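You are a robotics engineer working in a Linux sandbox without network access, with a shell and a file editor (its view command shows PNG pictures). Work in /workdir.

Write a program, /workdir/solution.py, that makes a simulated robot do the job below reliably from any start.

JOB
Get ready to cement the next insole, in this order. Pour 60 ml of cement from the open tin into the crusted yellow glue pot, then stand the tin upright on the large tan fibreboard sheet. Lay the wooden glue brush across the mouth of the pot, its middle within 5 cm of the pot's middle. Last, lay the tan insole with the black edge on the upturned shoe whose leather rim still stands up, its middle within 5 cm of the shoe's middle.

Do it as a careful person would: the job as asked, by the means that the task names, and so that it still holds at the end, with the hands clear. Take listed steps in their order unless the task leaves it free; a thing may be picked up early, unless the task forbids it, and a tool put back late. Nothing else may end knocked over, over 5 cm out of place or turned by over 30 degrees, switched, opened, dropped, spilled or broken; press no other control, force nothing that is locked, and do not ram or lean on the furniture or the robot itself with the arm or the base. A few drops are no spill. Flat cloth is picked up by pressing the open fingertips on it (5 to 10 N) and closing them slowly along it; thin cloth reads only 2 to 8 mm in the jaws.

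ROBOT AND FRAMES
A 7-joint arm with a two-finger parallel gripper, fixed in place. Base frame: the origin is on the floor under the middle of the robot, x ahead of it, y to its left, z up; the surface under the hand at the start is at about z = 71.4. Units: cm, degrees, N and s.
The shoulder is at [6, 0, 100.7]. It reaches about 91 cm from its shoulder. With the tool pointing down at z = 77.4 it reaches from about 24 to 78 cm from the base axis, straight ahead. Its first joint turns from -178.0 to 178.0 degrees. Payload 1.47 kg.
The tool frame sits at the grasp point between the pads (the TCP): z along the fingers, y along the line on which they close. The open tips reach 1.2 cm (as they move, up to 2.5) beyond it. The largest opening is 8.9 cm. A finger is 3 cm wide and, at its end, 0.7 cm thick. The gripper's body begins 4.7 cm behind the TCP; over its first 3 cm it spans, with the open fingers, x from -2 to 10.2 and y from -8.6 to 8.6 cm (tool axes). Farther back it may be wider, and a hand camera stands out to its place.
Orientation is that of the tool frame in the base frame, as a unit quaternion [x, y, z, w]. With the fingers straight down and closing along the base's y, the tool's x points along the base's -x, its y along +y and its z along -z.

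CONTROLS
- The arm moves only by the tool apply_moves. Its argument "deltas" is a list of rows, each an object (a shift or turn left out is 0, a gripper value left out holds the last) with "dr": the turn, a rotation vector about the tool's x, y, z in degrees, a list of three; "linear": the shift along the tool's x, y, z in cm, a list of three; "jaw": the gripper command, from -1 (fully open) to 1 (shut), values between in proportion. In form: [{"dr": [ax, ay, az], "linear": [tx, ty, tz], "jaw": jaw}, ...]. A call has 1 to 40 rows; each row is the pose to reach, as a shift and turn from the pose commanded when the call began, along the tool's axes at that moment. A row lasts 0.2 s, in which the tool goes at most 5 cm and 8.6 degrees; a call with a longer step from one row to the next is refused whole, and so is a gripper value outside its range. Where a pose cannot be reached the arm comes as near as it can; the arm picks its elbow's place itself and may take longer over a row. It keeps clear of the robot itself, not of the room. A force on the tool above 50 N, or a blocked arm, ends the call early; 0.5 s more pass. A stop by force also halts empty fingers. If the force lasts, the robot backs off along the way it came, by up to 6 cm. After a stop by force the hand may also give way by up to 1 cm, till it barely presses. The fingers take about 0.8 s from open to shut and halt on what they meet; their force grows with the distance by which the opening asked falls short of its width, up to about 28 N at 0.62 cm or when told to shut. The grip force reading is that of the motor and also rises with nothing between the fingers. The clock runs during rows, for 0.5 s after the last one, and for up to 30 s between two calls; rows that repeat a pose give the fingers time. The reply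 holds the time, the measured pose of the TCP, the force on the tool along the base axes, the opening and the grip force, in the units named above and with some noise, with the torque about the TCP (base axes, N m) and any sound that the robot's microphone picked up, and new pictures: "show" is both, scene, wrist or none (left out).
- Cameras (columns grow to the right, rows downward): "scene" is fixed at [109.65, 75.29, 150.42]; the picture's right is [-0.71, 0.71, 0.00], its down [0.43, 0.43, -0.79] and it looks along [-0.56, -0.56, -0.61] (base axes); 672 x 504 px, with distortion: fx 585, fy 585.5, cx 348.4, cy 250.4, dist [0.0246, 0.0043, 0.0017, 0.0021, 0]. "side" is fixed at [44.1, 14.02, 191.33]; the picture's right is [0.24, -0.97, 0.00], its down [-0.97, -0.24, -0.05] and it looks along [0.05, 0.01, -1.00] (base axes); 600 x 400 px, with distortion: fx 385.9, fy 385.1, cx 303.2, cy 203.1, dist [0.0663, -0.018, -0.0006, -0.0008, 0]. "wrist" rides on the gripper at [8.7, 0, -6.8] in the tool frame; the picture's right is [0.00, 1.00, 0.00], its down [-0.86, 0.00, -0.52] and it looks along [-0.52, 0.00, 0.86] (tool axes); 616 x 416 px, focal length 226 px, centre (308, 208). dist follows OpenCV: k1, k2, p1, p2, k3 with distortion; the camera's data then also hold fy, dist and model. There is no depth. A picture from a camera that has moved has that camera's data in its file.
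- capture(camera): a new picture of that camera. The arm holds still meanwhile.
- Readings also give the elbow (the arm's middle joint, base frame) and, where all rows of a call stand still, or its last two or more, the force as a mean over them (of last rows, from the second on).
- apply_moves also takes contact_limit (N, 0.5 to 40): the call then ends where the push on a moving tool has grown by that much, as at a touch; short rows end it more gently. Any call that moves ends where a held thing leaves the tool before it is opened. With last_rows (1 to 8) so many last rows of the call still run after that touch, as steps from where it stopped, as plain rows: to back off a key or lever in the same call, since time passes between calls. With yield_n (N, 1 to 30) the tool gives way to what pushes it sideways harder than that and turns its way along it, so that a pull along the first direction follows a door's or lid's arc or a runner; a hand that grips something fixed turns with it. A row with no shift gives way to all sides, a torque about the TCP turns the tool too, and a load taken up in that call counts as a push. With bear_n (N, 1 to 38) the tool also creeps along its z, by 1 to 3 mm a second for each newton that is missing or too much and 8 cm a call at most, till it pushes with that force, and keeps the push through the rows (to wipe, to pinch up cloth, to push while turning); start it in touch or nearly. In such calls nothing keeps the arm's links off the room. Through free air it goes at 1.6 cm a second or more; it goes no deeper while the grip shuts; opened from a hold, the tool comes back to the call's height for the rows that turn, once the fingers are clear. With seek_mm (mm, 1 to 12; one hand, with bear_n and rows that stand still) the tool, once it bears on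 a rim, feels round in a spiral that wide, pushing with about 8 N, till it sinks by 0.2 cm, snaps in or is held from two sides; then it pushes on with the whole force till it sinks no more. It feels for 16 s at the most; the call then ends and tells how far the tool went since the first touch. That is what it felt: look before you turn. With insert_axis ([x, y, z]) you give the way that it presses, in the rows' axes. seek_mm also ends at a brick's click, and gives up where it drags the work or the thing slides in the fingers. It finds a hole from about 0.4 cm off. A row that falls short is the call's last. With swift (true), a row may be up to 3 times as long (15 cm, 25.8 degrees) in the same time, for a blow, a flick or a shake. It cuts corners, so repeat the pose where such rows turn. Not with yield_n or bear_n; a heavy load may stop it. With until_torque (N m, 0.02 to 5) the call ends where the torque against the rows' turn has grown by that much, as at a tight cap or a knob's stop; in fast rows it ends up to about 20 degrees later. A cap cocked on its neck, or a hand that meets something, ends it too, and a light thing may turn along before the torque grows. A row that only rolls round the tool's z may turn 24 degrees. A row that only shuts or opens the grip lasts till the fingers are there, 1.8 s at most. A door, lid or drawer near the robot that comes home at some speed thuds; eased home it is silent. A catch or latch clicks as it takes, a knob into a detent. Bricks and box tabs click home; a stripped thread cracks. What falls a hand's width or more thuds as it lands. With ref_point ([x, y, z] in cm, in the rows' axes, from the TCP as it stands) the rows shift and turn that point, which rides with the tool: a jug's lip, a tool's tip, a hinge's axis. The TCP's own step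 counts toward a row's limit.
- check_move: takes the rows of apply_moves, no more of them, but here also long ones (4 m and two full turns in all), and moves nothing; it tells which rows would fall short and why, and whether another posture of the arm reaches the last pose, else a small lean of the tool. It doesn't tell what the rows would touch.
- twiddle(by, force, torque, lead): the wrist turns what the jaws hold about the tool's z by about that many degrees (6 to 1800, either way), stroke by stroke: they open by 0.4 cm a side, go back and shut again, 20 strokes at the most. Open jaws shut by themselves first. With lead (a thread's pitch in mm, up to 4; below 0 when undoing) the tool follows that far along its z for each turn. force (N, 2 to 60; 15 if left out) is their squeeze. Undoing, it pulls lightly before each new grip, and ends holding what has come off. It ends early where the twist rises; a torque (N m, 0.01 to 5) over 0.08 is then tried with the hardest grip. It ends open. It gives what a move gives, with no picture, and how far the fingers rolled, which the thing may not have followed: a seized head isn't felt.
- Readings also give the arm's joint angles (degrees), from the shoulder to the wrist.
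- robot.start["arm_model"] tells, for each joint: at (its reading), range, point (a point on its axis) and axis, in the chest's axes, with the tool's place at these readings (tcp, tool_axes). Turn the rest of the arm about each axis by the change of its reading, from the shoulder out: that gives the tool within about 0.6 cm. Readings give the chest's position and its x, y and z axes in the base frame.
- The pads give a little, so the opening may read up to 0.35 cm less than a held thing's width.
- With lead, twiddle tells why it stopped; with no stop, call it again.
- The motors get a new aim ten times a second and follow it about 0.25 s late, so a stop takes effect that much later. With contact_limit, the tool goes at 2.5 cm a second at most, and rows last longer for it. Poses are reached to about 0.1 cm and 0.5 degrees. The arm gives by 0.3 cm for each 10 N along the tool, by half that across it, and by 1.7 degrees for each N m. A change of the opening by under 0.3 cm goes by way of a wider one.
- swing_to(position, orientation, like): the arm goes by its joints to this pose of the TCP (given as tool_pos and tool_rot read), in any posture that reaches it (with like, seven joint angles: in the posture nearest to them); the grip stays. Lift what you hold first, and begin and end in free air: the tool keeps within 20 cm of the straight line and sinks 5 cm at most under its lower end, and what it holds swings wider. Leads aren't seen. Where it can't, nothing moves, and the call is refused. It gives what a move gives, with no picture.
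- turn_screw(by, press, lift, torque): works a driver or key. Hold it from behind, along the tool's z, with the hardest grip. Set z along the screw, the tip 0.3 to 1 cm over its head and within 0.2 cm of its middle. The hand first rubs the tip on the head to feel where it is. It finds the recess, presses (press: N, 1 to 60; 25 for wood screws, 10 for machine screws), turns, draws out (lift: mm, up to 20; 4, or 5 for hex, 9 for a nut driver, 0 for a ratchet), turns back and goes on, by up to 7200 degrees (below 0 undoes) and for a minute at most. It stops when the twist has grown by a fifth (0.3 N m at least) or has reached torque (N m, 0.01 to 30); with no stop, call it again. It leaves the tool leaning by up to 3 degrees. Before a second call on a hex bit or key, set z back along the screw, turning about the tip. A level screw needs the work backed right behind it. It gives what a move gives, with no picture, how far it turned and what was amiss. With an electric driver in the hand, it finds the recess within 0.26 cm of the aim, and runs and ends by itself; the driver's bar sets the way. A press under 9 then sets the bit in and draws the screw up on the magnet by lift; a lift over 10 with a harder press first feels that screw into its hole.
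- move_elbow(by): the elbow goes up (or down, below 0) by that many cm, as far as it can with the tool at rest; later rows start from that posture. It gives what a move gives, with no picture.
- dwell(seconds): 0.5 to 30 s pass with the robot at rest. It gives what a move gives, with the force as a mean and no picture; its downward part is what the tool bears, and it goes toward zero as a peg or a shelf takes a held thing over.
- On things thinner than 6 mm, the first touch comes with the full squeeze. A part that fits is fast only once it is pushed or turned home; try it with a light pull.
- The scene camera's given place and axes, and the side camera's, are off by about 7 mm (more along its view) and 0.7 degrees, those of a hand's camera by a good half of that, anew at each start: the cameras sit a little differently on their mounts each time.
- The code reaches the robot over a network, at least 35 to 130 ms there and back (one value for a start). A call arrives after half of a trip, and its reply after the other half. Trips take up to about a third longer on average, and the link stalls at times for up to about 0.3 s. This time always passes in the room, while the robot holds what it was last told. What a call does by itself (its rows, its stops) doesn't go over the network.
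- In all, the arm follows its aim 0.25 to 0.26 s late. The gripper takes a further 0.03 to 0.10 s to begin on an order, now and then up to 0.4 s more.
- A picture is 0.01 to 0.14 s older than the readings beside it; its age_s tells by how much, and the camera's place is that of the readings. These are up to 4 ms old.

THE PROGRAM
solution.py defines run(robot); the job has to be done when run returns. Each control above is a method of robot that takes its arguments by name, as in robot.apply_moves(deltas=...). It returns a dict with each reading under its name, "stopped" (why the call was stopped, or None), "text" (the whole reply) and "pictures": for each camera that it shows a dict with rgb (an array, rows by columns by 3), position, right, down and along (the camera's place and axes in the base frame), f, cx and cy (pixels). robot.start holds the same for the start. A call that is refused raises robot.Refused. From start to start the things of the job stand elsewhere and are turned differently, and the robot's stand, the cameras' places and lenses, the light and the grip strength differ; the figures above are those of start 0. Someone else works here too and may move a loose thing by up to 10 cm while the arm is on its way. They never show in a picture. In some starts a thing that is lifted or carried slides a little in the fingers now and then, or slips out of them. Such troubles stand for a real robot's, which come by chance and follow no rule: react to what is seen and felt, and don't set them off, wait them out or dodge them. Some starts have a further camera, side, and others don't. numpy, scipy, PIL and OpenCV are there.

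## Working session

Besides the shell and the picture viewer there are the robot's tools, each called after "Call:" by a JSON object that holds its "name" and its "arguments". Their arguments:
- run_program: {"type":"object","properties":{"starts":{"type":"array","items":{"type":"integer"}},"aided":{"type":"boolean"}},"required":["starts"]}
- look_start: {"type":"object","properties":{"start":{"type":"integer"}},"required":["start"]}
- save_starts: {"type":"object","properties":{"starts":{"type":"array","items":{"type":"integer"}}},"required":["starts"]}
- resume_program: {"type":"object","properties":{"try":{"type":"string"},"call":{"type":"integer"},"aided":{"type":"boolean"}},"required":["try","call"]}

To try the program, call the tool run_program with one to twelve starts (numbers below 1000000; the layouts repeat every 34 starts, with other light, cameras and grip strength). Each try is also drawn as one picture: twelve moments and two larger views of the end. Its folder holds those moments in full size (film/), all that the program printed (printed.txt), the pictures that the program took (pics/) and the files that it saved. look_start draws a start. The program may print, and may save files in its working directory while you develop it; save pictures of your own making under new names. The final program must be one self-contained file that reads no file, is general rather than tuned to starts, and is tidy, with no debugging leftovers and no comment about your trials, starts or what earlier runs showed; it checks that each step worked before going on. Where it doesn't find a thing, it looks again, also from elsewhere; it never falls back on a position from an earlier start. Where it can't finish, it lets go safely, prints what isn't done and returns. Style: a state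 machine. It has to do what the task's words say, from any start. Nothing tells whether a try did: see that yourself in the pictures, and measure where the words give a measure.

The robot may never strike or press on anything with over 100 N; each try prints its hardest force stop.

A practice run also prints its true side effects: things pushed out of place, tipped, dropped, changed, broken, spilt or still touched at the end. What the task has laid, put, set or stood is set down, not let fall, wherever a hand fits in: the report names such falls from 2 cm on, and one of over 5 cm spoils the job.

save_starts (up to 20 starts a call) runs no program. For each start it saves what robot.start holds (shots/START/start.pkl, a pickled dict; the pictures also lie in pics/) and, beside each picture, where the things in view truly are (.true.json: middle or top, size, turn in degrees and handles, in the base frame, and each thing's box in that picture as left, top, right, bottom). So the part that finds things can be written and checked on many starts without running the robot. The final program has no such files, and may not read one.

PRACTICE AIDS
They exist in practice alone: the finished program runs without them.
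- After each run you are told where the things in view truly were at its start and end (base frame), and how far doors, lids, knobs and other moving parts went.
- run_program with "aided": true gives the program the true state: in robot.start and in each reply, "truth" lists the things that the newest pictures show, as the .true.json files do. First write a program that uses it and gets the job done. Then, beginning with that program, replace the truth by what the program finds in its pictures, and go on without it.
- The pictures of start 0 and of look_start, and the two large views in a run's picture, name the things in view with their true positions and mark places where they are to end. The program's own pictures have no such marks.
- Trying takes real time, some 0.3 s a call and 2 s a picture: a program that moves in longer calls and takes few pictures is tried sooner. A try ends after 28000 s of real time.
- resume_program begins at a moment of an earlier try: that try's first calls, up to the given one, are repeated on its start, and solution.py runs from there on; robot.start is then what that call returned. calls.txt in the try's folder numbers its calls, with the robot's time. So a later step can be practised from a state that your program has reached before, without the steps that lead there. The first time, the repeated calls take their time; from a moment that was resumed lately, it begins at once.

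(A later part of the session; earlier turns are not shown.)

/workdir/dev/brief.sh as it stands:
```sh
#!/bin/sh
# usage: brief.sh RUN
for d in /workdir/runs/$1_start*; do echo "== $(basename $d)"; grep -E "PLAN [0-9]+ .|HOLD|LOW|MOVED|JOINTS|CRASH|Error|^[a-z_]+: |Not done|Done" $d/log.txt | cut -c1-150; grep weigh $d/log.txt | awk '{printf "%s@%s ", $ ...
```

Call:
{"name": "run_program", "arguments": {"starts": [400,401,402,403,404,405,406,407,440,441], "aided": true}}

```text
start 400: the program ran to its end; ended at 1096 s after 114 calls; force stops 0; side effects: none; picture: runs/028_start400/film.png
truly, at the start (base frame, cm): cement tin middle [52.2, -17.0, 77.5], turned 5.0 degrees; yellow glue pot middle [52.5, 43.3, 75.3], turned -120.0 degrees; tan fibreboard sheet middle [54.5, 60.6, 72.1], turned -90.0 degrees; glue brush middle [45.9, 9.4, 72.4], turned -90.0 degrees; leather-backed tan insole middle [61.6, 15.0, 75.3], turned -75.0 degrees; cemented black shoe middle [85.0, -2.0, 78.4], turned 90.0 degrees; red wire end middle [48.5, 36.1, 72.1], turned -90.0 degrees; blue lighter middle [51.8, 31.5, 72.5], turned -70.0 degrees; lighter button middle [52.4, 28.1, 72.6], slid to -0.0 (shut 0.0, open 0.4); bent red copper wire middle [55.4, 24.5, 72.3], turned -89.0 degrees; clear plastic bag middle [58.9, 37.2, 73.2]; curved fibreboard strip middle [50.3, 15.4, 72.2], turned -90.0 degrees; black 28 cm right-foot rubber sole middle [65.5, 20.2, 74.6], turned -36.0 degrees; black 28 cm right-foot rubber sole middle [66.6, 22.5, 73.0], turned -34.0 degrees; wide fibreboard strip middle [60.3, 16.7, 72.1], turned -90.0 degrees; plain tan insole middle [62.9, 15.6, 74.3], turned -102.0 degrees
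truly, at the end (base frame, cm): cement tin middle [52.7, 58.1, 77.7], turned -103.0 degrees; yellow glue pot middle [52.5, 43.3, 75.3], turned -120.0 degrees; tan fibreboard sheet middle [54.5, 60.6, 72.1], turned -90.0 degrees; glue brush middle [52.0, 43.8, 79.0], turned -47.0 degrees; leather-backed tan insole middle [85.4, -2.1, 84.9], turned 88.0 degrees; cemented black shoe middle [85.0, -2.0, 78.4], turned 90.0 degrees; cemented shoe right side margin middle [81.1, 3.1, 83.8], turned to 72.2 degrees (shut 0.0, open 72.0); cemented shoe right waist margin middle [82.6, -3.9, 83.6], turned to 68.9 degrees (shut 0.0, open 72.0); cemented shoe right quarter margin middle [82.2, -10.4, 83.6], turned to 73.4 degrees (shut 0.0, open 72.0); cemented shoe right toe margin middle [81.7, 9.0, 83.9], turned to 72.0 degrees (shut 0.0, open 72.0); cemented shoe left waist margin middle [88.3, -3.9, 83.6], turned to 72.0 degrees (shut 0.0, open 72.0); cemented shoe right heel corner margin middle [82.6, -14.5, 83.6], turned to 72.0 degrees (shut 0.0, open 72.0); cemented shoe left side margin middle [89.1, 3.1, 83.8], turned to 71.1 degrees (shut 0.0, open 72.0); cemented shoe left quarter margin middle [88.0, -10.4, 83.6], turned to 72.3 degrees (shut 0.0, open 72.0); cemented shoe toe tip margin middle [84.7, 11.9, 83.9], turned to 72.0 degrees (shut 0.0, open 72.0); cemented shoe left toe margin middle [87.8, 9.0, 83.9], turned to 72.0 degrees (shut 0.0, open 72.0)
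truly, parts that move: lighter button slides from 0 (shut) to 4 (open) mm: -0 at the start, -0 to -0 on the way, -0 at the end; lasting pincers handle turns from 0 (shut) to 32 (open) degrees: 3.9 at the start, 3.9 to 3.9 on the way, 3.9 at the end; left stove knob turns from 0 (shut) to 150 (open) degrees: 0 at the start, 0 to 0 on the way, 0 at the end; cemented shoe right side margin turns from 0 (shut) to 72 (open) degrees: 72 at the start, 72 to 72.2 on the way, 72.2 at the end; tack pulling nippers handle turns from 0 (shut) to 32 (open) degrees: 4 at the start, 4 to 4 on the way, 4 at the end; cemented shoe right heel corner margin turns from 0 (shut) to 72 (open) degrees: 72 at the start, 72 to 72 on the way, 72 at the end; cemented shoe right quarter margin turns from 0 (shut) to 72 (open) degrees: 72 at the start, 72 to 73.4 on the way, 73.4 at the end; cemented shoe heel back margin turns from 0 (shut) to 72 (open) degrees: 72 at the start, 72 to 72 on the way, 72 at the end

start 401: the program ran to its end; ended at 1004 s after 118 calls; force stops 0; side effects: none; picture: runs/028_start401/film.png
truly, at the start (base frame, cm): cement tin middle [49.7, -11.0, 77.5], turned -141.0 degrees; yellow glue pot middle [52.5, 48.3, 75.3], turned -120.0 degrees; tan fibreboard sheet middle [54.5, 65.6, 72.1], turned -90.0 degrees; glue brush middle [45.9, 14.4, 72.4], turned -90.0 degrees; leather-backed tan insole middle [61.6, 20.0, 75.3], turned -75.0 degrees; cemented black shoe middle [85.0, 3.0, 78.4], turned 90.0 degrees; lighter button middle [52.4, 33.1, 72.6], slid to -0.0 (shut 0.0, open 0.4); blue lighter middle [51.8, 36.5, 72.5], turned -70.0 degrees; curved fibreboard strip middle [50.3, 20.4, 72.2], turned -90.0 degrees; red wire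 end middle [48.5, 41.1, 72.1], turned -90.0 degrees; bent red copper wire middle [55.4, 29.5, 72.3], turned -89.0 degrees; black 28 cm right-foot rubber sole middle [65.5, 25.2, 74.6], turned -36.0 degrees; clear plastic bag middle [58.9, 42.2, 73.2]; plain tan insole middle [62.9, 20.6, 74.3], turned -102.0 degrees; wide fibreboard strip middle [60.3, 21.7, 72.1], turned -90.0 degrees; packet of tacks middle [58.8, 17.0, 72.3], turned -62.0 degrees
truly, at the end (base frame, cm): cement tin middle [52.1, 62.2, 77.7], turned 108.0 degrees; yellow glue pot middle [52.5, 48.3, 75.3], turned -120.0 degrees; tan fibreboard sheet middle [54.5, 65.5, 72.1], turned -90.0 degrees; glue brush middle [51.4, 49.7, 79.0], turned -49.0 degrees; leather-backed tan insole middle [85.3, 2.8, 84.9], turned 88.0 degrees; cemented black shoe middle [85.0, 3.0, 78.4], turned 90.0 degrees; cemented shoe right side margin middle [81.1, 8.1, 83.8], turned to 71.9 degrees (shut 0.0, open 72.0); cemented shoe right waist margin middle [82.6, 1.1, 83.6], turned to 71.1 degrees (shut 0.0, open 72.0); cemented shoe right quarter margin middle [82.2, -5.4, 83.6], turned to 71.4 degrees (shut 0.0, open 72.0); cemented shoe right toe margin middle [81.7, 14.0, 83.9], turned to 72.0 degrees (shut 0.0, open 72.0); cemented shoe right heel corner margin middle [82.6, -9.5, 83.6], turned to 70.5 degrees (shut 0.0, open 72.0); cemented shoe left waist margin middle [88.3, 1.1, 83.6], turned to 72.0 degrees (shut 0.0, open 72.0); cemented shoe left side margin middle [89.1, 8.1, 83.8], turned to 70.2 degrees (shut 0.0, open 72.0); cemented shoe left quarter margin middle [88.0, -5.4, 83.6], turned to 72.0 degrees (shut 0.0, open 72.0); cemented shoe heel back margin middle [85.0, -11.0, 83.6], turned to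 72.0 degrees (shut 0.0, open 72.0); cemented shoe toe tip margin middle [84.7, 16.9, 83.9], turned to 72.0 degrees (shut 0.0, open 72.0)
truly, parts that move: lighter button slides from 0 (shut) to 4 (open) mm: -0 at the start, -0 to -0 on the way, -0 at the end; lasting pincers handle turns from 0 (shut) to 32 (open) degrees: 3.9 at the start, 3.9 to 3.9 on the way, 3.9 at the end; left stove knob turns from 0 (shut) to 150 (open) degrees: 0 at the start, 0 to 0 on the way, 0 at the end; tack pulling nippers handle turns from 0 (shut) to 32 (open) degrees: 4 at the start, 4 to 4 on the way, 4 at the end; cemented shoe right quarter margin turns from 0 (shut) to 72 (open) degrees: 72 at the start, 71.4 to 72 on the way, 71.4 at the end; cemented shoe right heel corner margin turns from 0 (shut) to 72 (open) degrees: 72 at the start, 70.5 to 72 on the way, 70.5 at the end; cemented shoe heel back margin turns from 0 (shut) to 72 (open) degrees: 72 at the start, 72 to 72 on the way, 72 at the end; cemented shoe right toe margin turns from 0 (shut) to 72 (open) degrees: 72 at the start, 72 to 72 on the way, 72 at the end

start 402: the program ran to its end; ended at 1089 s after 113 calls; force stops 0; side effects: none; picture: runs/028_start402/film.png
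truly, at the start (base frame, cm): cement tin middle [50.9, -11.9, 77.5], turned -89.0 degrees; yellow glue pot middle [52.5, 48.3, 75.3], turned -120.0 degrees; tan fibreboard sheet middle [54.5, 65.6, 72.1], turned -90.0 degrees; glue brush middle [45.9, 14.4, 72.4], turned -90.0 degrees; leather-backed tan insole middle [61.6, 20.0, 75.3], turned -75.0 degrees; cemented black shoe middle [85.0, 3.0, 78.4], turned 90.0 degrees; curved fibreboard strip middle [50.3, 20.4, 72.2], turned -90.0 degrees
truly, at the end (base frame, cm): cement tin middle [52.2, 62.5, 77.7], turned 162.0 degrees; yellow glue pot middle [52.5, 48.3, 75.3], turned -120.0 degrees; tan fibreboard sheet middle [54.4, 65.5, 72.1], turned -90.0 degrees; glue brush middle [51.6, 49.0, 79.0], turned -49.0 degrees; leather-backed tan insole middle [85.2, 2.7, 84.9], turned 89.0 degrees; cemented black shoe middle [85.0, 3.0, 78.4], turned 90.0 degrees; cemented shoe right side margin middle [81.1, 8.1, 83.8], turned to 72.2 degrees (shut 0.0, open 72.0); cemented shoe right waist margin middle [82.6, 1.1, 83.6], turned to 70.7 degrees (shut 0.0, open 72.0); cemented shoe right quarter margin middle [82.2, -5.4, 83.6], turned to 72.0 degrees (shut 0.0, open 72.0); cemented shoe right toe margin middle [81.7, 14.0, 83.9], turned to 72.0 degrees (shut 0.0, open 72.0); cemented shoe right heel corner margin middle [82.6, -9.5, 83.6], turned to 72.0 degrees (shut 0.0, open 72.0); cemented shoe left waist margin middle [88.3, 1.1, 83.6], turned to 72.0 degrees (shut 0.0, open 72.0); cemented shoe left side margin middle [89.2, 8.1, 83.8], turned to 72.0 degrees (shut 0.0, open 72.0); cemented shoe left quarter margin middle [88.0, -5.4, 83.6], turned to 72.0 degrees (shut 0.0, open 72.0); cemented shoe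 heel back margin middle [85.0, -11.0, 83.6], turned to 72.0 degrees (shut 0.0, open 72.0); cemented shoe toe tip margin middle [84.7, 16.9, 83.9], turned to 72.0 degrees (shut 0.0, open 72.0)
truly, parts that move: lighter button slides from 0 (shut) to 4 (open) mm: -0 at the start, -0 to -0 on the way, -0 at the end; lasting pincers handle turns from 0 (shut) to 32 (open) degrees: 3.9 at the start, 3.9 to 3.9 on the way, 3.9 at the end; left stove knob turns from 0 (shut) to 150 (open) degrees: 0 at the start, 0 to 0 on the way, 0 at the end; tack pulling nippers handle turns from 0 (shut) to 32 (open) degrees: 4 at the start, 4 to 4 on the way, 4 at the end; cemented shoe right quarter margin turns from 0 (shut) to 72 (open) degrees: 72 at the start, 72 to 72 on the way, 72 at the end; cemented shoe right heel corner margin turns from 0 (shut) to 72 (open) degrees: 72 at the start, 72 to 72 on the way, 72 at the end; cemented shoe heel back margin turns from 0 (shut) to 72 (open) degrees: 72 at the start, 72 to 72 on the way, 72 at the end; cemented shoe right waist margin turns from 0 (shut) to 72 (open) degrees: 72 at the start, 70.7 to 72 on the way, 70.7 at the end

start 403: the program ran to its end; ended at 828 s after 97 calls; force stops 0; side effects: none; picture: runs/028_start403/film.png
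truly, at the start (base frame, cm): cement tin middle [46.0, -3.2, 77.5], turned -83.0 degrees; yellow glue pot middle [47.5, 48.3, 75.3], turned -120.0 degrees; tan fibreboard sheet middle [49.5, 65.6, 72.1], turned -90.0 degrees; glue brush middle [40.9, 14.4, 72.4], turned -90.0 degrees; leather-backed tan insole middle [56.6, 20.0, 75.3], turned -75.0 degrees; cemented black shoe middle [80.0, 3.0, 78.4], turned 90.0 degrees; red wire end middle [43.5, 41.1, 72.1], turned -90.0 degrees; blue lighter middle [46.8, 36.5, 72.5], turned -70.0 degrees; lighter button middle [47.4, 33.1, 72.6], slid to -0.0 (shut 0.0, open 0.4); bent red copper wire middle [50.4, 29.5, 72.3], turned -89.0 degrees; curved fibreboard strip middle [45.3, 20.4, 72.2], turned -90.0 degrees; clear plastic bag middle [53.9, 42.2, 73.2]; black 28 cm right-foot rubber sole middle [60.5, 25.2, 74.6], turned -36.0 degrees; wide fibreboard strip middle [55.3, 21.7, 72.1], turned -90.0 degrees; black 28 cm right-foot rubber sole middle [61.6, 27.5, 73.0], turned -34.0 degrees; plain tan insole middle [57.9, 20.6, 74.3], turned -102.0 degrees
truly, at the end (base frame, cm): cement tin middle [47.7, 62.6, 77.7], turned 157.0 degrees; yellow glue pot middle [47.5, 48.3, 75.3], turned -120.0 degrees; tan fibreboard sheet middle [49.5, 65.6, 72.1], turned -90.0 degrees; glue brush middle [46.7, 49.5, 79.0], turned -51.0 degrees; leather-backed tan insole middle [79.9, 2.7, 84.2], turned 91.0 degrees; cemented black shoe middle [80.0, 3.0, 78.4], turned 90.0 degrees; cemented shoe right side margin middle [76.1, 8.1, 83.8], turned to 71.9 degrees (shut 0.0, open 72.0); cemented shoe right waist margin middle [77.6, 1.1, 83.6], turned to 70.2 degrees (shut 0.0, open 72.0); cemented shoe right quarter margin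 middle [77.2, -5.4, 83.6], turned to 71.8 degrees (shut 0.0, open 72.0); cemented shoe right toe margin middle [76.7, 14.0, 83.9], turned to 72.0 degrees (shut 0.0, open 72.0); cemented shoe right heel corner margin middle [77.6, -9.5, 83.6], turned to 71.6 degrees (shut 0.0, open 72.0); cemented shoe left waist margin middle [83.3, 1.1, 83.6], turned to 72.0 degrees (shut 0.0, open 72.0); cemented shoe left quarter margin middle [83.0, -5.4, 83.6], turned to 72.0 degrees (shut 0.0, open 72.0); cemented shoe left side margin middle [84.2, 8.1, 83.8], turned to 71.8 degrees (shut 0.0, open 72.0); cemented shoe heel back margin middle [80.0, -11.0, 83.6], turned to 72.0 degrees (shut 0.0, open 72.0); cemented shoe toe tip margin middle [79.7, 16.9, 83.9], turned to 72.0 degrees (shut 0.0, open 72.0)
truly, parts that move: lighter button slides from 0 (shut) to 4 (open) mm: -0 at the start, -0 to -0 on the way, -0 at the end; lasting pincers handle turns from 0 (shut) to 32 (open) degrees: 3.9 at the start, 3.9 to 3.9 on the way, 3.9 at the end; cemented shoe right side margin turns from 0 (shut) to 72 (open) degrees: 72 at the start, 70.6 to 72 on the way, 71.9 at the end; cemented shoe right toe margin turns from 0 (shut) to 72 (open) degrees: 72 at the start, 72 to 72 on the way, 72 at the end; tack pulling nippers handle turns from 0 (shut) to 32 (open) degrees: 4 at the start, 4 to 4 on the way, 4 at the end; cemented shoe right quarter margin turns from 0 (shut) to 72 (open) degrees: 72 at the start, 71.8 to 72 on the way, 71.8 at the end; cemented shoe right heel corner margin turns from 0 (shut) to 72 (open) degrees: 72 at the start, 71.6 to 72 on the way, 71.6 at the end; left stove knob turns from 0 (shut) to 150 (open) degrees: 0 at the start, 0 to 0 on the way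, 0 at the end

start 404: the program ran to its end; ended at 1100 s after 113 calls; force stops 0; side effects: none; picture: runs/028_start404/film.png
truly, at the start (base frame, cm): cement tin middle [44.8, -16.6, 77.5], turned -50.0 degrees; yellow glue pot middle [47.5, 43.3, 75.3], turned -120.0 degrees; tan fibreboard sheet middle [49.5, 60.6, 72.1], turned -90.0 degrees; glue brush middle [40.9, 9.4, 72.4], turned -90.0 degrees; leather-backed tan insole middle [56.6, 15.0, 75.3], turned -75.0 degrees; cemented black shoe middle [80.0, -2.0, 78.4], turned 90.0 degrees; lighter button middle [47.4, 28.1, 72.6], slid to -0.0 (shut 0.0, open 0.4); blue lighter middle [46.8, 31.5, 72.5], turned -70.0 degrees; bent red copper wire middle [50.4, 24.5, 72.3], turned -89.0 degrees; red wire end middle [43.5, 36.1, 72.1], turned -90.0 degrees; clear plastic bag middle [53.9, 37.2, 73.2]; black 28 cm right-foot rubber sole middle [60.5, 20.2, 74.6], turned -36.0 degrees; curved fibreboard strip middle [45.3, 15.4, 72.2], turned -90.0 degrees; black 28 cm right-foot rubber sole middle [61.6, 22.5, 73.0], turned -34.0 degrees; plain tan insole middle [57.9, 15.6, 74.3], turned -102.0 degrees; wide fibreboard strip middle [55.3, 16.7, 72.1], turned -90.0 degrees
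truly, at the end (base frame, cm): cement tin middle [49.3, 60.2, 77.7], turned -152.0 degrees; yellow glue pot middle [47.5, 43.3, 75.3], turned -120.0 degrees; tan fibreboard sheet middle [49.5, 60.6, 72.1], turned -90.0 degrees; glue brush middle [47.0, 43.9, 79.0], turned -49.0 degrees; leather-backed tan insole middle [80.1, -2.1, 84.7], turned 90.0 degrees; cemented black shoe middle [80.0, -2.0, 78.4], turned 90.0 degrees; cemented shoe right side margin middle [76.1, 3.1, 83.8], turned to 72.0 degrees (shut 0.0, open 72.0); cemented shoe right waist margin middle [77.6, -3.9, 83.6], turned to 71.6 degrees (shut 0.0, open 72.0); cemented shoe right quarter margin middle [77.2, -10.4, 83.6], turned to 71.2 degrees (shut 0.0, open 72.0); cemented shoe right toe margin middle [76.7, 9.0, 83.9], turned to 72.0 degrees (shut 0.0, open 72.0); cemented shoe left waist margin middle [83.3, -3.9, 83.6], turned to 72.0 degrees (shut 0.0, open 72.0); cemented shoe right heel corner margin middle [77.6, -14.5, 83.6], turned to 72.0 degrees (shut 0.0, open 72.0); cemented shoe left side margin middle [84.2, 3.1, 83.8], turned to 73.0 degrees (shut 0.0, open 72.0); cemented shoe left quarter margin middle [83.0, -10.4, 83.6], turned to 72.4 degrees (shut 0.0, open 72.0); cemented shoe toe tip margin middle [79.7, 12.0, 83.9], turned to 72.0 degrees (shut 0.0, open 72.0); cemented shoe left toe margin middle [82.8, 9.0, 83.9], turned to 71.5 degrees (shut 0.0, open 72.0)
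truly, parts that move: lighter button slides from 0 (shut) to 4 (open) mm: -0 at the start, -0 to -0 on the way, -0 at the end; cemented shoe right side margin turns from 0 (shut) to 72 (open) degrees: 72 at the start, 72 to 72 on the way, 72 at the end; cemented shoe right toe margin turns from 0 (shut) to 72 (open) degrees: 72 at the start, 72 to 72 on the way, 72 at the end; lasting pincers handle turns from 0 (shut) to 32 (open) degrees: 3.9 at the start, 3.8 to 3.9 on the way, 3.8 at the end; cemented shoe right quarter margin turns from 0 (shut) to 72 (open) degrees: 72 at the start, 71.2 to 72 on the way, 71.2 at the end; cemented shoe right heel corner margin turns from 0 (shut) to 72 (open) degrees: 72 at the start, 72 to 72 on the way, 72 at the end; tack pulling nippers handle turns from 0 (shut) to 32 (open) degrees: 4 at the start, 4 to 4 on the way, 4 at the end; cemented shoe right waist margin turns from 0 (shut) to 72 (open) degrees: 72 at the start, 71.6 to 72 on the way, 71.6 at the end

start 405: the program ran to its end; ended at 960 s after 105 calls; force stops 0; side effects: none; picture: runs/028_start405/film.png
truly, at the start (base frame, cm): cement tin middle [49.9, -13.0, 77.5], turned 53.0 degrees; yellow glue pot middle [52.4, 43.3, 75.3], turned -120.0 degrees; tan fibreboard sheet middle [54.5, 60.6, 72.1], turned -90.0 degrees; glue brush middle [45.9, 9.4, 72.4], turned -90.0 degrees; leather-backed tan insole middle [61.6, 15.0, 75.3], turned -75.0 degrees; cemented black shoe middle [85.0, -2.0, 78.4], turned 90.0 degrees; red wire end middle [48.5, 36.1, 72.1], turned -90.0 degrees; blue lighter middle [51.8, 31.5, 72.5], turned -70.0 degrees; lighter button middle [52.4, 28.1, 72.6], slid to -0.0 (shut 0.0, open 0.4);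 clear plastic bag middle [58.8, 37.3, 73.2]; bent red copper wire middle [55.4, 24.5, 72.3], turned -89.0 degrees; curved fibreboard strip middle [50.3, 15.4, 72.2], turned -90.0 degrees; black 28 cm right-foot rubber sole middle [65.5, 20.2, 74.6], turned -36.0 degrees; black 28 cm right-foot rubber sole middle [66.6, 22.5, 73.0], turned -34.0 degrees; wide fibreboard strip middle [60.3, 16.8, 72.1], turned -90.0 degrees; plain tan insole middle [62.9, 15.7, 74.3], turned -102.0 degrees
truly, at the end (base frame, cm): cement tin middle [52.8, 58.2, 77.7], turned -56.0 degrees; yellow glue pot middle [52.4, 43.3, 75.3], turned -120.0 degrees; tan fibreboard sheet middle [54.5, 60.6, 72.1], turned -90.0 degrees; glue brush middle [51.7, 44.4, 79.0], turned -52.0 degrees; leather-backed tan insole middle [85.3, -2.0, 84.9], turned 89.0 degrees; cemented black shoe middle [85.0, -2.0, 78.4], turned 90.0 degrees; cemented shoe right side margin middle [81.1, 3.1, 83.8], turned to 74.2 degrees (shut 0.0, open 72.0); cemented shoe right waist margin middle [82.6, -3.9, 83.6], turned to 69.0 degrees (shut 0.0, open 72.0); cemented shoe right quarter margin middle [82.2, -10.4, 83.6], turned to 71.1 degrees (shut 0.0, open 72.0); cemented shoe right toe margin middle [81.7, 9.0, 83.9], turned to 72.0 degrees (shut 0.0, open 72.0); cemented shoe left waist margin middle [88.3, -3.9, 83.6], turned to 72.0 degrees (shut 0.0, open 72.0); cemented shoe right heel corner margin middle [82.6, -14.5, 83.6], turned to 72.0 degrees (shut 0.0, open 72.0); cemented shoe left side margin middle [89.1, 3.1, 83.8], turned to 69.3 degrees (shut 0.0, open 72.0); cemented shoe left quarter margin middle [88.0, -10.4, 83.6], turned to 71.9 degrees (shut 0.0, open 72.0); cemented shoe toe tip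 margin middle [84.7, 12.0, 83.9], turned to 72.0 degrees (shut 0.0, open 72.0); cemented shoe left toe margin middle [87.8, 9.0, 83.9], turned to 70.0 degrees (shut 0.0, open 72.0)
truly, parts that move: lighter button slides from 0 (shut) to 4 (open) mm: -0 at the start, -0 to -0 on the way, -0 at the end; lasting pincers handle turns from 0 (shut) to 32 (open) degrees: 3.9 at the start, 3.9 to 3.9 on the way, 3.9 at the end; left stove knob turns from 0 (shut) to 150 (open) degrees: 0 at the start, 0 to 0 on the way, 0 at the end; tack pulling nippers handle turns from 0 (shut) to 32 (open) degrees: 4 at the start, 4 to 4 on the way, 4 at the end; cemented shoe right quarter margin turns from 0 (shut) to 72 (open) degrees: 72 at the start, 71.1 to 72 on the way, 71.1 at the end; cemented shoe right heel corner margin turns from 0 (shut) to 72 (open) degrees: 72 at the start, 72 to 72 on the way, 72 at the end; cemented shoe right waist margin turns from 0 (shut) to 72 (open) degrees: 72 at the start, 69 to 72 on the way, 69 at the end; cemented shoe right toe margin turns from 0 (shut) to 72 (open) degrees: 72 at the start, 72 to 72 on the way, 72 at the end

start 406: the program ran to its end; ended at 1100 s after 117 calls; force stops 0; side effects: none; picture: runs/028_start406/film.png
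truly, at the start (base frame, cm): cement tin middle [47.2, -14.7, 77.5], turned 4.0 degrees; yellow glue pot middle [47.5, 43.3, 75.3], turned -120.0 degrees; tan fibreboard sheet middle [49.5, 60.6, 72.1], turned -90.0 degrees; glue brush middle [40.9, 9.4, 72.4], turned -90.0 degrees; leather-backed tan insole middle [56.6, 15.0, 75.3], turned -75.0 degrees; cemented black shoe middle [80.0, -2.0, 78.4], turned 90.0 degrees; fibreboard sliver middle [51.7, 4.9, 72.1], turned -90.0 degrees; curved fibreboard strip middle [45.3, 15.4, 72.2], turned -90.0 degrees; plain tan insole middle [57.9, 15.6, 74.3], turned -102.0 degrees; packet of tacks middle [53.8, 12.0, 72.3], turned -62.0 degrees; fibreboard chip middle [48.1, -1.6, 72.1], turned -90.0 degrees; short fibreboard strip middle [56.7, 4.3, 72.1], turned -90.0 degrees; wide fibreboard strip middle [55.3, 16.7, 72.1], turned -90.0 degrees; black 28 cm right-foot rubber sole middle [60.5, 20.2, 74.6], turned -36.0 degrees; bent red copper wire middle [50.4, 24.5, 72.3], turned -89.0 degrees; lasting pincers middle [59.7, -6.9, 72.7], turned 82.0 degrees
truly, at the end (base frame, cm): cement tin middle [49.1, 60.2, 77.7], turned -104.0 degrees; yellow glue pot middle [47.5, 43.3, 75.3], turned -120.0 degrees; tan fibreboard sheet middle [49.5, 60.6, 72.1], turned -90.0 degrees; glue brush middle [46.8, 44.0, 79.0], turned -50.0 degrees; leather-backed tan insole middle [79.8, -2.0, 84.2], turned 90.0 degrees; cemented black shoe middle [80.0, -2.0, 78.4], turned 90.0 degrees; cemented shoe right side margin middle [76.1, 3.1, 83.8], turned to 71.8 degrees (shut 0.0, open 72.0); cemented shoe right waist margin middle [77.6, -3.9, 83.6], turned to 68.9 degrees (shut 0.0, open 72.0); cemented shoe right quarter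 margin middle [77.2, -10.4, 83.6], turned to 72.0 degrees (shut 0.0, open 72.0); cemented shoe right toe margin middle [76.7, 9.0, 83.9], turned to 72.0 degrees (shut 0.0, open 72.0); cemented shoe left waist margin middle [83.3, -3.9, 83.6], turned to 72.0 degrees (shut 0.0, open 72.0); cemented shoe right heel corner margin middle [77.6, -14.5, 83.6], turned to 72.0 degrees (shut 0.0, open 72.0); cemented shoe left side margin middle [84.2, 3.1, 83.8], turned to 72.0 degrees (shut 0.0, open 72.0); cemented shoe left quarter margin middle [83.0, -10.4, 83.6], turned to 72.0 degrees (shut 0.0, open 72.0); cemented shoe toe tip margin middle [79.7, 11.9, 83.9], turned to 72.0 degrees (shut 0.0, open 72.0); cemented shoe left toe margin middle [82.8, 9.0, 83.9], turned to 72.5 degrees (shut 0.0, open 72.0)
truly, parts that move: lighter button slides from 0 (shut) to 4 (open) mm: -0 at the start, -0 to -0 on the way, -0 at the end; lasting pincers handle turns from 0 (shut) to 32 (open) degrees: 3.9 at the start, 3.9 to 3.9 on the way, 3.9 at the end; cemented shoe right side margin turns from 0 (shut) to 72 (open) degrees: 72 at the start, 71.8 to 72 on the way, 71.8 at the end; cemented shoe right waist margin turns from 0 (shut) to 72 (open) degrees: 72 at the start, 68.9 to 72 on the way, 68.9 at the end; left stove knob turns from 0 (shut) to 150 (open) degrees: 0 at the start, 0 to 0 on the way, 0 at the end; tack pulling nippers handle turns from 0 (shut) to 32 (open) degrees: 4 at the start, 4 to 4 on the way, 4 at the end; cemented shoe right heel corner margin turns from 0 (shut) to 72 (open) degrees: 72 at the start, 72 to 72 on the way, 72 at the end; cemented shoe right quarter margin turns from 0 (shut) to 72 (open) degrees: 72 at the start, 72 to 72 on the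 way, 72 at the end

start 407: the program ran to its end; ended at 1148 s after 135 calls; force stops 0; side effects: none; picture: runs/028_start407/film.png
truly, at the start (base frame, cm): cement tin middle [54.9, 9.1, 77.5], turned -101.0 degrees; yellow glue pot middle [13.5, 53.5, 75.3], turned -75.0 degrees; tan fibreboard sheet middle [2.7, 67.3, 72.1], turned -45.0 degrees; glue brush middle [32.9, 24.9, 72.4], turned -45.0 degrees; leather-backed tan insole middle [40.0, 40.1, 75.3], turned -30.0 degrees; cemented black shoe middle [68.5, 44.6, 78.4], turned 135.0 degrees; blue lighter middle [21.4, 44.8, 72.5], turned -25.0 degrees; red wire end middle [15.8, 45.7, 72.1], turned -45.0 degrees; lighter button middle [24.2, 42.8, 72.6], slid to -0.0 (shut 0.0, open 0.4); clear plastic bag middle [22.3, 53.8, 73.2]; bent red copper wire middle [28.9, 42.4, 72.3], turned -44.0 degrees; black 28 cm right-foot rubber sole middle [39.1, 46.5, 74.6], turned 9.0 degrees; curved fibreboard strip middle [31.7, 32.3, 72.2], turned -45.0 degrees; black 28 cm right-foot rubber sole middle [38.2, 48.9, 73.0], turned 11.0 degrees; plain tan insole middle [40.5, 41.4, 74.3], turned -57.0 degrees; wide fibreboard strip middle [37.8, 40.3, 72.1], turned -45.0 degrees
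truly, at the end (base frame, cm): cement tin middle [2.8, 67.1, 77.7], turned 159.0 degrees; yellow glue pot middle [13.5, 53.5, 75.3], turned -75.0 degrees; tan fibreboard sheet middle [2.7, 67.3, 72.1], turned -45.0 degrees; glue brush middle [12.2, 53.7, 79.0], turned -4.0 degrees; leather-backed tan insole middle [68.7, 45.1, 84.9], turned 134.0 degrees; cemented black shoe middle [68.5, 44.6, 78.4], turned 135.0 degrees; cemented shoe right side margin middle [62.2, 45.4, 83.8], turned to 72.0 degrees (shut 0.0, open 72.0); cemented shoe right waist margin middle [68.2, 41.6, 83.6], turned to 71.5 degrees (shut 0.0, open 72.0); cemented shoe right toe margin middle [58.4, 50.0, 83.9], turned to 72.0 degrees (shut 0.0, open 72.0); cemented shoe right quarter margin middle [72.5, 36.6, 83.6], turned to 72.0 degrees (shut 0.0, open 72.0); cemented shoe left waist margin middle [72.3, 45.6, 83.6], turned to 72.0 degrees (shut 0.0, open 72.0); cemented shoe left side margin middle [67.9, 51.1, 83.8], turned to 72.1 degrees (shut 0.0, open 72.0); cemented shoe toe tip margin middle [58.5, 54.2, 83.9], turned to 72.0 degrees (shut 0.0, open 72.0); cemented shoe left toe margin middle [62.8, 54.4, 83.9], turned to 73.7 degrees (shut 0.0, open 72.0); cemented shoe right heel corner margin middle [75.7, 34.0, 83.6], turned to 72.0 degrees (shut 0.0, open 72.0); cemented shoe left quarter margin middle [76.7, 40.8, 83.6], turned to 71.8 degrees (shut 0.0, open 72.0)
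truly, parts that move: lighter button slides from 0 (shut) to 4 (open) mm: -0 at the start, -0 to -0 on the way, -0 at the end; lasting pincers handle turns from 0 (shut) to 32 (open) degrees: 3.9 at the start, 3.9 to 3.9 on the way, 3.9 at the end; cemented shoe right side margin turns from 0 (shut) to 72 (open) degrees: 72 at the start, 72 to 72 on the way, 72 at the end; left stove knob turns from 0 (shut) to 150 (open) degrees: 0 at the start, 0 to 0 on the way, 0 at the end; tack pulling nippers handle turns from 0 (shut) to 32 (open) degrees: 4 at the start, 4 to 4 on the way, 4 at the end; cemented shoe right heel corner margin turns from 0 (shut) to 72 (open) degrees: 72 at the start, 72 to 72 on the way, 72 at the end; cemented shoe right quarter margin turns from 0 (shut) to 72 (open) degrees: 72 at the start, 72 to 72 on the way, 72 at the end; cemented shoe heel back margin turns from 0 (shut) to 72 (open) degrees: 72 at the start, 72 to 72 on the way, 72 at the end

start 440: the program ran to its end; ended at 1279 s after 137 calls; force stops 0; side effects: none; picture: runs/028_start440/film.png
truly, at the start (base frame, cm): cement tin middle [47.2, -14.7, 77.5], turned 4.0 degrees; yellow glue pot middle [47.4, 43.3, 75.3], turned -120.0 degrees; tan fibreboard sheet middle [49.5, 60.6, 72.1], turned -90.0 degrees; glue brush middle [40.9, 9.4, 72.4], turned -90.0 degrees; leather-backed tan insole middle [56.6, 15.0, 75.3], turned -75.0 degrees; cemented black shoe middle [80.0, -2.0, 78.4], turned 90.0 degrees; fibreboard chip middle [48.1, -1.6, 72.1], turned -90.0 degrees; fibreboard sliver middle [51.7, 4.9, 72.1], turned -90.0 degrees; curved fibreboard strip middle [45.3, 15.4, 72.2], turned -90.0 degrees; short fibreboard strip middle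 [56.7, 4.3, 72.1], turned -90.0 degrees; packet of tacks middle [53.8, 12.0, 72.3], turned -62.0 degrees; lasting pincers middle [59.7, -6.9, 72.7], turned 82.0 degrees; plain tan insole middle [57.9, 15.7, 74.3], turned -102.0 degrees; lasting pincers handle middle [61.1, -5.6, 72.6], turned to 3.9 degrees (shut 0.0, open 32.0); wide fibreboard strip middle [55.3, 16.8, 72.1], turned -90.0 degrees; bent red copper wire middle [50.4, 24.5, 72.3], turned -89.0 degrees
truly, at the end (base frame, cm): cement tin middle [49.3, 60.3, 77.7], turned -104.0 degrees; yellow glue pot middle [47.4, 43.3, 75.3], turned -120.0 degrees; tan fibreboard sheet middle [49.5, 60.6, 72.1], turned -90.0 degrees; glue brush middle [46.7, 44.2, 79.0], turned -50.0 degrees; leather-backed tan insole middle [80.2, -2.1, 84.9], turned 87.0 degrees; cemented black shoe middle [80.0, -2.0, 78.4], turned 90.0 degrees; cemented shoe right side margin middle [76.1, 3.1, 83.8], turned to 73.5 degrees (shut 0.0, open 72.0); cemented shoe right waist margin middle [77.6, -3.9, 83.6], turned to 70.7 degrees (shut 0.0, open 72.0); cemented shoe right quarter margin middle [77.2, -10.4, 83.6], turned to 72.0 degrees (shut 0.0, open 72.0); cemented shoe right toe margin middle [76.7, 9.0, 83.9], turned to 72.0 degrees (shut 0.0, open 72.0); cemented shoe left waist margin middle [83.3, -3.9, 83.6], turned to 72.0 degrees (shut 0.0, open 72.0); cemented shoe right heel corner margin middle [77.6, -14.5, 83.6], turned to 70.6 degrees (shut 0.0, open 72.0); cemented shoe left side margin middle [84.1, 3.1, 83.8], turned to 70.7 degrees (shut 0.0, open 72.0); cemented shoe left quarter margin middle [83.0, -10.4, 83.6], turned to 72.0 degrees (shut 0.0, open 72.0); cemented shoe toe tip margin middle [79.7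, 12.0, 83.9], turned to 72.0 degrees (shut 0.0, open 72.0); cemented shoe left toe margin middle [82.8, 9.0, 83.9], turned to 72.1 degrees (shut 0.0, open 72.0)
truly, parts that move: lasting pincers handle turns from 0 (shut) to 32 (open) degrees: 3.9 at the start, 3.9 to 3.9 on the way, 3.9 at the end; lighter button slides from 0 (shut) to 4 (open) mm: -0 at the start, -0 to -0 on the way, -0 at the end; cemented shoe right toe margin turns from 0 (shut) to 72 (open) degrees: 72 at the start, 72 to 72 on the way, 72 at the end; cemented shoe right quarter margin turns from 0 (shut) to 72 (open) degrees: 72 at the start, 72 to 72 on the way, 72 at the end; cemented shoe right side margin turns from 0 (shut) to 72 (open) degrees: 72 at the start, 72 to 73.5 on the way, 73.5 at the end; cemented shoe right waist margin turns from 0 (shut) to 72 (open) degrees: 72 at the start, 70.7 to 72 on the way, 70.7 at the end; cemented shoe right heel corner margin turns from 0 (shut) to 72 (open) degrees: 72 at the start, 70.6 to 72 on the way, 70.6 at the end; left stove knob turns from 0 (shut) to 150 (open) degrees: 0 at the start, 0 to 0 on the way, 0 at the end

start 441: the program ran to its end; ended at 1012 s after 120 calls; force stops 0; side effects: none; picture: runs/028_start441/film.png
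truly, at the start (base frame, cm): cement tin middle [54.9, 9.1, 77.5], turned -101.0 degrees; yellow glue pot middle [13.5, 53.5, 75.3], turned -75.0 degrees; tan fibreboard sheet middle [2.7, 67.3, 72.1], turned -45.0 degrees; glue brush middle [32.9, 24.9, 72.4], turned -45.0 degrees; leather-backed tan insole middle [40.0, 40.1, 75.3], turned -30.0 degrees; cemented black shoe middle [68.5, 44.6, 78.4], turned 135.0 degrees; red wire end middle [15.8, 45.7, 72.1], turned -45.0 degrees; blue lighter middle [21.4, 44.8, 72.5], turned -25.0 degrees; lighter button middle [24.2, 42.8, 72.6], slid to -0.0 (shut 0.0, open 0.4); clear plastic bag middle [22.3, 53.8, 73.2]; bent red copper wire middle [28.9, 42.4, 72.3], turned -44.0 degrees; black 28 cm right-foot rubber sole middle [39.1, 46.5, 74.6], turned 9.0 degrees; curved fibreboard strip middle [31.7, 32.3, 72.2], turned -45.0 degrees; taupe leather offcut middle [25.0, 64.1, 72.2], turned -45.0 degrees; black 28 cm right-foot rubber sole middle [38.2, 48.9, 73.0], turned 11.0 degrees; wide fibreboard strip middle [37.8, 40.3, 72.1], turned -45.0 degrees
truly, at the end (base frame, cm): cement tin middle [3.4, 67.2, 77.7], turned 166.0 degrees; yellow glue pot middle [13.5, 53.5, 75.3], turned -75.0 degrees; tan fibreboard sheet middle [2.7, 67.3, 72.1], turned -45.0 degrees; glue brush middle [11.1, 53.8, 79.0], turned -3.0 degrees; leather-backed tan insole middle [68.7, 45.0, 84.9], turned 133.0 degrees; cemented black shoe middle [68.5, 44.6, 78.4], turned 135.0 degrees; cemented shoe right side margin middle [62.2, 45.4, 83.8], turned to 72.1 degrees (shut 0.0, open 72.0); cemented shoe right waist margin middle [68.2, 41.6, 83.6], turned to 70.7 degrees (shut 0.0, open 72.0); cemented shoe right toe margin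 middle [58.4, 50.0, 83.9], turned to 72.0 degrees (shut 0.0, open 72.0); cemented shoe right quarter margin middle [72.5, 36.6, 83.6], turned to 72.0 degrees (shut 0.0, open 72.0); cemented shoe left waist margin middle [72.3, 45.6, 83.6], turned to 72.0 degrees (shut 0.0, open 72.0); cemented shoe left side margin middle [67.9, 51.1, 83.8], turned to 72.0 degrees (shut 0.0, open 72.0); cemented shoe toe tip margin middle [58.5, 54.2, 83.9], turned to 72.0 degrees (shut 0.0, open 72.0); cemented shoe left toe margin middle [62.8, 54.3, 83.9], turned to 72.0 degrees (shut 0.0, open 72.0); cemented shoe right heel corner margin middle [75.7, 34.0, 83.6], turned to 72.0 degrees (shut 0.0, open 72.0); cemented shoe heel back margin middle [78.4, 34.7, 83.6], turned to 72.0 degrees (shut 0.0, open 72.0)
truly, parts that move: lighter button slides from 0 (shut) to 4 (open) mm: -0 at the start, -0 to -0 on the way, -0 at the end; lasting pincers handle turns from 0 (shut) to 32 (open) degrees: 3.9 at the start, 3.9 to 3.9 on the way, 3.9 at the end; left stove knob turns from 0 (shut) to 150 (open) degrees: 0 at the start, 0 to 0 on the way, 0 at the end; tack pulling nippers handle turns from 0 (shut) to 32 (open) degrees: 4 at the start, 4 to 4 on the way, 4 at the end; cemented shoe right heel corner margin turns from 0 (shut) to 72 (open) degrees: 72 at the start, 72 to 72 on the way, 72 at the end; cemented shoe right quarter margin turns from 0 (shut) to 72 (open) degrees: 72 at the start, 72 to 72 on the way, 72 at the end; cemented shoe heel back margin turns from 0 (shut) to 72 (open) degrees: 72 at the start, 72 to 72 on the way, 72 at the end; cemented shoe right waist margin turns from 0 (shut) to 72 (open) degrees: 72 at the start, 70.7 to 72 on the way, 70.7 at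 the end
```

```bash
cd /workdir; dev/brief.sh 028
```

```text
== 028_start400
   HOLD 0.6 cement tin take_tin/take 1
   HOLD 2.3 glue brush take_brush/take 0
   HOLD 1.7 leather-backed tan insole take_insole/take 6
Done; about 58 ml were poured.
0.0@81.0 40.4@81.0 46.3@80.0 50.5@80.8 55.2@81.3 58.1@81.3 
== 028_start401
   HOLD 0.7 cement tin take_tin/take 0
   HOLD 12.8 glue brush take_brush/take 179
take_brush: it slipped out of the fingers
   HOLD 2.2 glue brush take_brush/take 178
   HOLD 2.0 leather-backed tan insole take_insole/take 6
Done; about 58 ml were poured.
0.0@81.0 40.9@81.0 52.4@80.0 50.2@79.6 58.3@80.8 
== 028_start402
   HOLD 0.6 cement tin take_tin/take 1
   HOLD 2.3 glue brush take_brush/take 1
   HOLD 1.8 leather-backed tan insole take_insole/take 7
Done; about 60 ml were poured.
0.0@81.0 45.1@81.0 47.4@80.0 55.0@81.0 53.6@80.8 59.7@81.6 
== 028_start403
   HOLD 0.6 cement tin take_tin/take 2
   HOLD 2.3 glue brush take_brush/take 1
   HOLD 1.9 leather-backed tan insole take_insole/take 7
   HOLD 2.4 leather-backed tan insole lay_insole 8
Done; about 61 ml were poured.
0.0@81.0 50.7@81.0 52.6@80.0 61.0@80.5 
== 028_start404
   HOLD 0.8 cement tin take_tin/take 1
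   HOLD 2.4 glue brush take_brush/take 0
   HOLD 1.8 leather-backed tan insole take_insole/take 7
Done; about 59 ml were poured.
0.0@81.0 41.6@81.0 50.6@80.0 52.2@80.0 57.0@80.7 59.3@80.5 
== 028_start405
   HOLD 0.7 cement tin take_tin/take 0
   HOLD 2.3 glue brush take_brush/take 0
   HOLD 2.1 leather-backed tan insole take_insole/take 7
   HOLD 2.8 leather-backed tan insole lay_insole 21
Done; about 61 ml were poured.
0.0@81.0 48.2@81.0 51.3@80.0 56.4@80.6 60.9@80.4 
== 028_start406
   HOLD 0.7 cement tin take_tin/take 2
   HOLD 2.3 glue brush take_brush/take 0
   HOLD 1.8 leather-backed tan insole take_insole/take 6
Done; about 58 ml were poured.
0.0@81.0 38.1@81.0 51.9@80.0 51.0@79.4 54.1@80.4 58.1@80.7 
== 028_start407
   HOLD 11.5 cement tin take_tin/take 0
take_tin: it slipped out of the fingers
   HOLD 0.7 cement tin take_tin/take 2
   HOLD 2.3 glue brush take_brush/take 0
   HOLD 9.4 leather-backed tan insole take_insole/take 7
take_insole: it slipped out of the fingers
   HOLD 1.9 leather-backed tan insole take_insole/take 7
   HOLD 2.3 leather-backed tan insole lay_insole/approach/travel 4
Done; about 61 ml were poured.
0.0@81.0 40.1@81.0 52.7@80.0 49.6@79.5 51.9@80.8 61.4@81.4 
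== 028_start440
   HOLD 0.7 cement tin take_tin/take 2
   HOLD 6.9 glue brush take_brush/take 7
take_brush: it slipped out of the fingers
   HOLD 2.2 glue brush take_brush/take 7
   HOLD 2.1 leather-backed tan insole take_insole/take 7
   HOLD 2.4 leather-backed tan insole lay_insole/approach/travel 4
Done; about 59 ml were poured.
0.0@81.0 38.7@81.0 48.8@80.0 55.5@80.1 54.7@79.9 56.1@80.5 58.9@80.8 
== 028_start441
   HOLD 8.5 cement tin take_tin/take 0
take_tin: it slipped out of the fingers
   HOLD 0.7 cement tin take_tin/take 2
   HOLD 11.7 glue brush take_brush/take 11
take_brush: it slipped out of the fingers
   HOLD 2.0 glue brush take_brush/take 11
   HOLD 2.1 leather-backed tan insole take_insole/take 6
   HOLD 2.8 leather-backed tan insole lay_insole 18
Done; about 59 ml were poured.
0.0@81.0 36.8@81.0 54.5@80.0 52.2@79.0 59.0@80.0 
```

View /workdir/runs/028_start441/film.png

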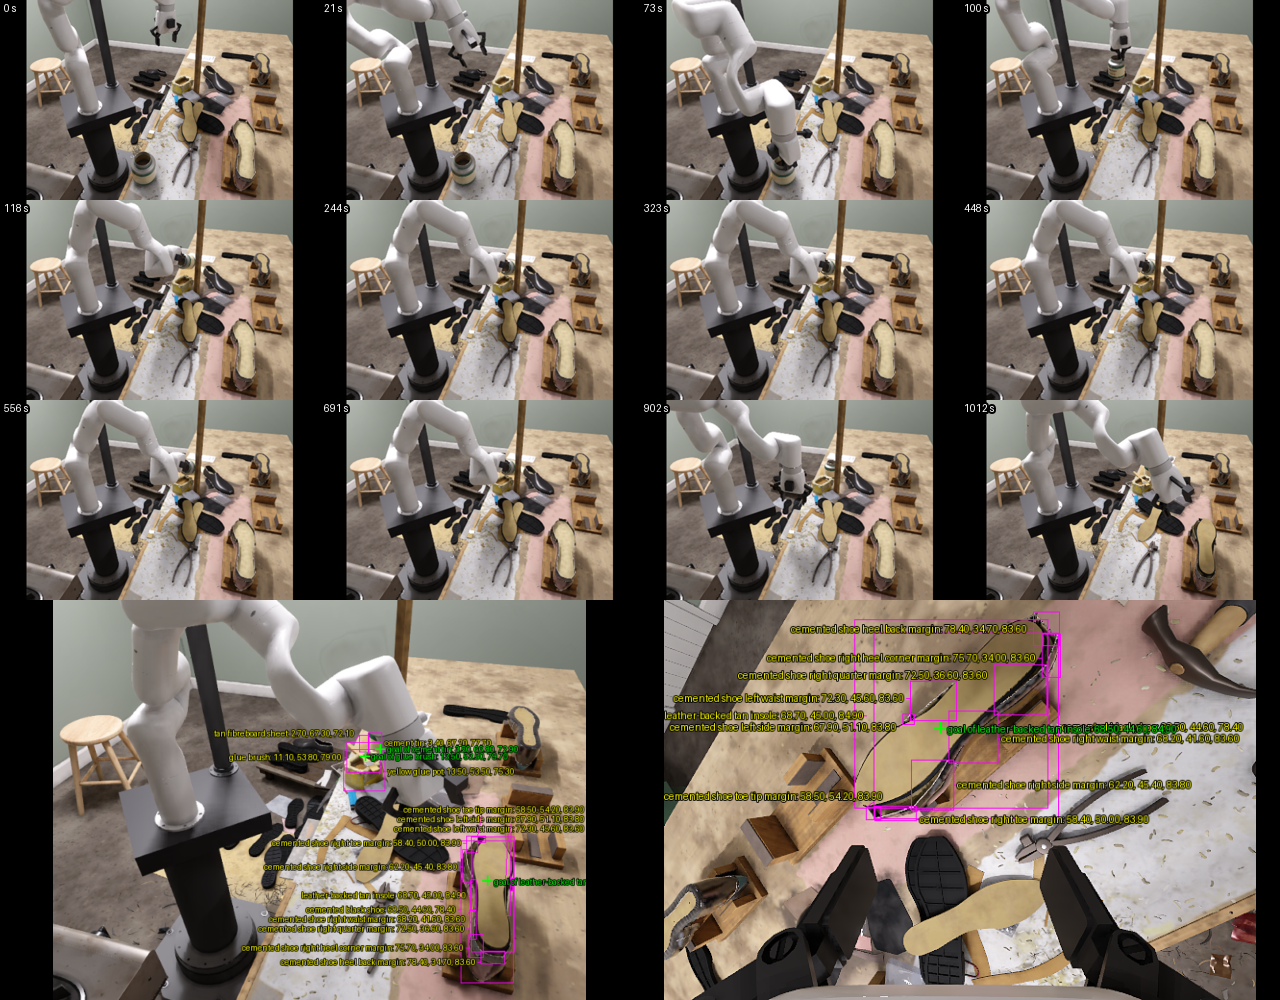

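```bash
cd /workdir && for d in runs/02[0-8]_start*; do [ -f $d/log.txt ] || continue; if ! grep -q "PLAN.*slip" $d/log.txt; then n=$(grep -c "HOLD.*tin" $d/log.txt); s=$(grep -c "slipped out" $d/log.txt); if [ $n -gt 1 ] || [ $s -gt 0 ]; then echo "== $d"; grep -E "HOLD|slipped|slid" $d/log.txt | cut -c1-100; fi; fi; done | head -120
```

```text
== runs/020_start217
   HOLD 8.2 cement tin take_tin/take 0
take_tin: it slipped out of the fingers
   HOLD 0.9 cement tin take_tin/take 0
regrip_tin: the tin had slid down in the fingers
   HOLD 8.8 cement tin take_tin/take 0
take_tin: it slipped out of the fingers
   HOLD 0.6 cement tin take_tin/take 2
== runs/024_start142
   HOLD 0.7 cement tin take_tin/take 2
   HOLD 13.1 glue brush take_brush/take 0
take_brush: it slipped out of the fingers
   HOLD 2.3 glue brush take_brush/take 0
   HOLD 2.4 leather-backed tan insole take_insole/take 10
   HOLD 2.9 leather-backed tan insole lay_insole/approach/travel 10
== runs/024_start151
   HOLD 6.8 cement tin take_tin/take 0
take_tin: it slipped out of the fingers
   HOLD 0.7 cement tin take_tin/take 1
   HOLD 2.4 glue brush take_brush/take 0
   HOLD 13.0 leather-backed tan insole take_insole/take 11
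take_insole: it slipped out of the fingers
   HOLD 2.1 leather-backed tan insole take_insole/take 13
   HOLD 2.5 leather-backed tan insole lay_insole/set_down 19
== runs/024_start168
   HOLD 0.7 cement tin take_tin/take 1
   HOLD 80.7 glue brush take_brush/take 0
take_brush: it slipped out of the fingers
== runs/025_start168
   HOLD 8.9 cement tin take_tin/take 0
take_tin: it slipped out of the fingers
   HOLD 1.5 cement tin take_tin/take 0
regrip_tin: the tin had slid down in the fingers
   HOLD 1.4 cement tin take_tin/take 0
   HOLD 1.8 cement tin pour/approach/travel 1
   HOLD 12.6 cement tin regrip_tin/put_back/travel 1
regrip_tin: it slipped out of the fingers
   HOLD 0.7 cement tin take_tin/take 1
   HOLD 2.3 glue brush take_brush/take 0
   HOLD 2.0 leather-backed tan insole take_insole/take 6
== runs/028_start401
   HOLD 0.7 cement tin take_tin/take 0
   HOLD 12.8 glue brush take_brush/take 179
take_brush: it slipped out of the fingers
   HOLD 2.2 glue brush take_brush/take 178
   HOLD 2.0 leather-backed tan insole take_insole/take 6
== runs/028_start407
   HOLD 11.5 cement tin take_tin/take 0
take_tin: it slipped out of the fingers
   HOLD 0.7 cement tin take_tin/take 2
   HOLD 2.3 glue brush take_brush/take 0
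   HOLD 9.4 leather-backed tan insole take_insole/take 7
take_insole: it slipped out of the fingers
   HOLD 1.9 leather-backed tan insole take_insole/take 7
   HOLD 2.3 leather-backed tan insole lay_insole/approach/travel 4
== runs/028_start440
   HOLD 0.7 cement tin take_tin/take 2
   HOLD 6.9 glue brush take_brush/take 7
take_brush: it slipped out of the fingers
   HOLD 2.2 glue brush take_brush/take 7
   HOLD 2.1 leather-backed tan insole take_insole/take 7
   HOLD 2.4 leather-backed tan insole lay_insole/approach/travel 4
== runs/028_start441
   HOLD 8.5 cement tin take_tin/take 0
take_tin: it slipped out of the fingers
   HOLD 0.7 cement tin take_tin/take 2
   HOLD 11.7 glue brush take_brush/take 11
take_brush: it slipped out of the fingers
   HOLD 2.0 glue brush take_brush/take 11
   HOLD 2.1 leather-backed tan insole take_insole/take 6
   HOLD 2.8 leather-backed tan insole lay_insole 18
```

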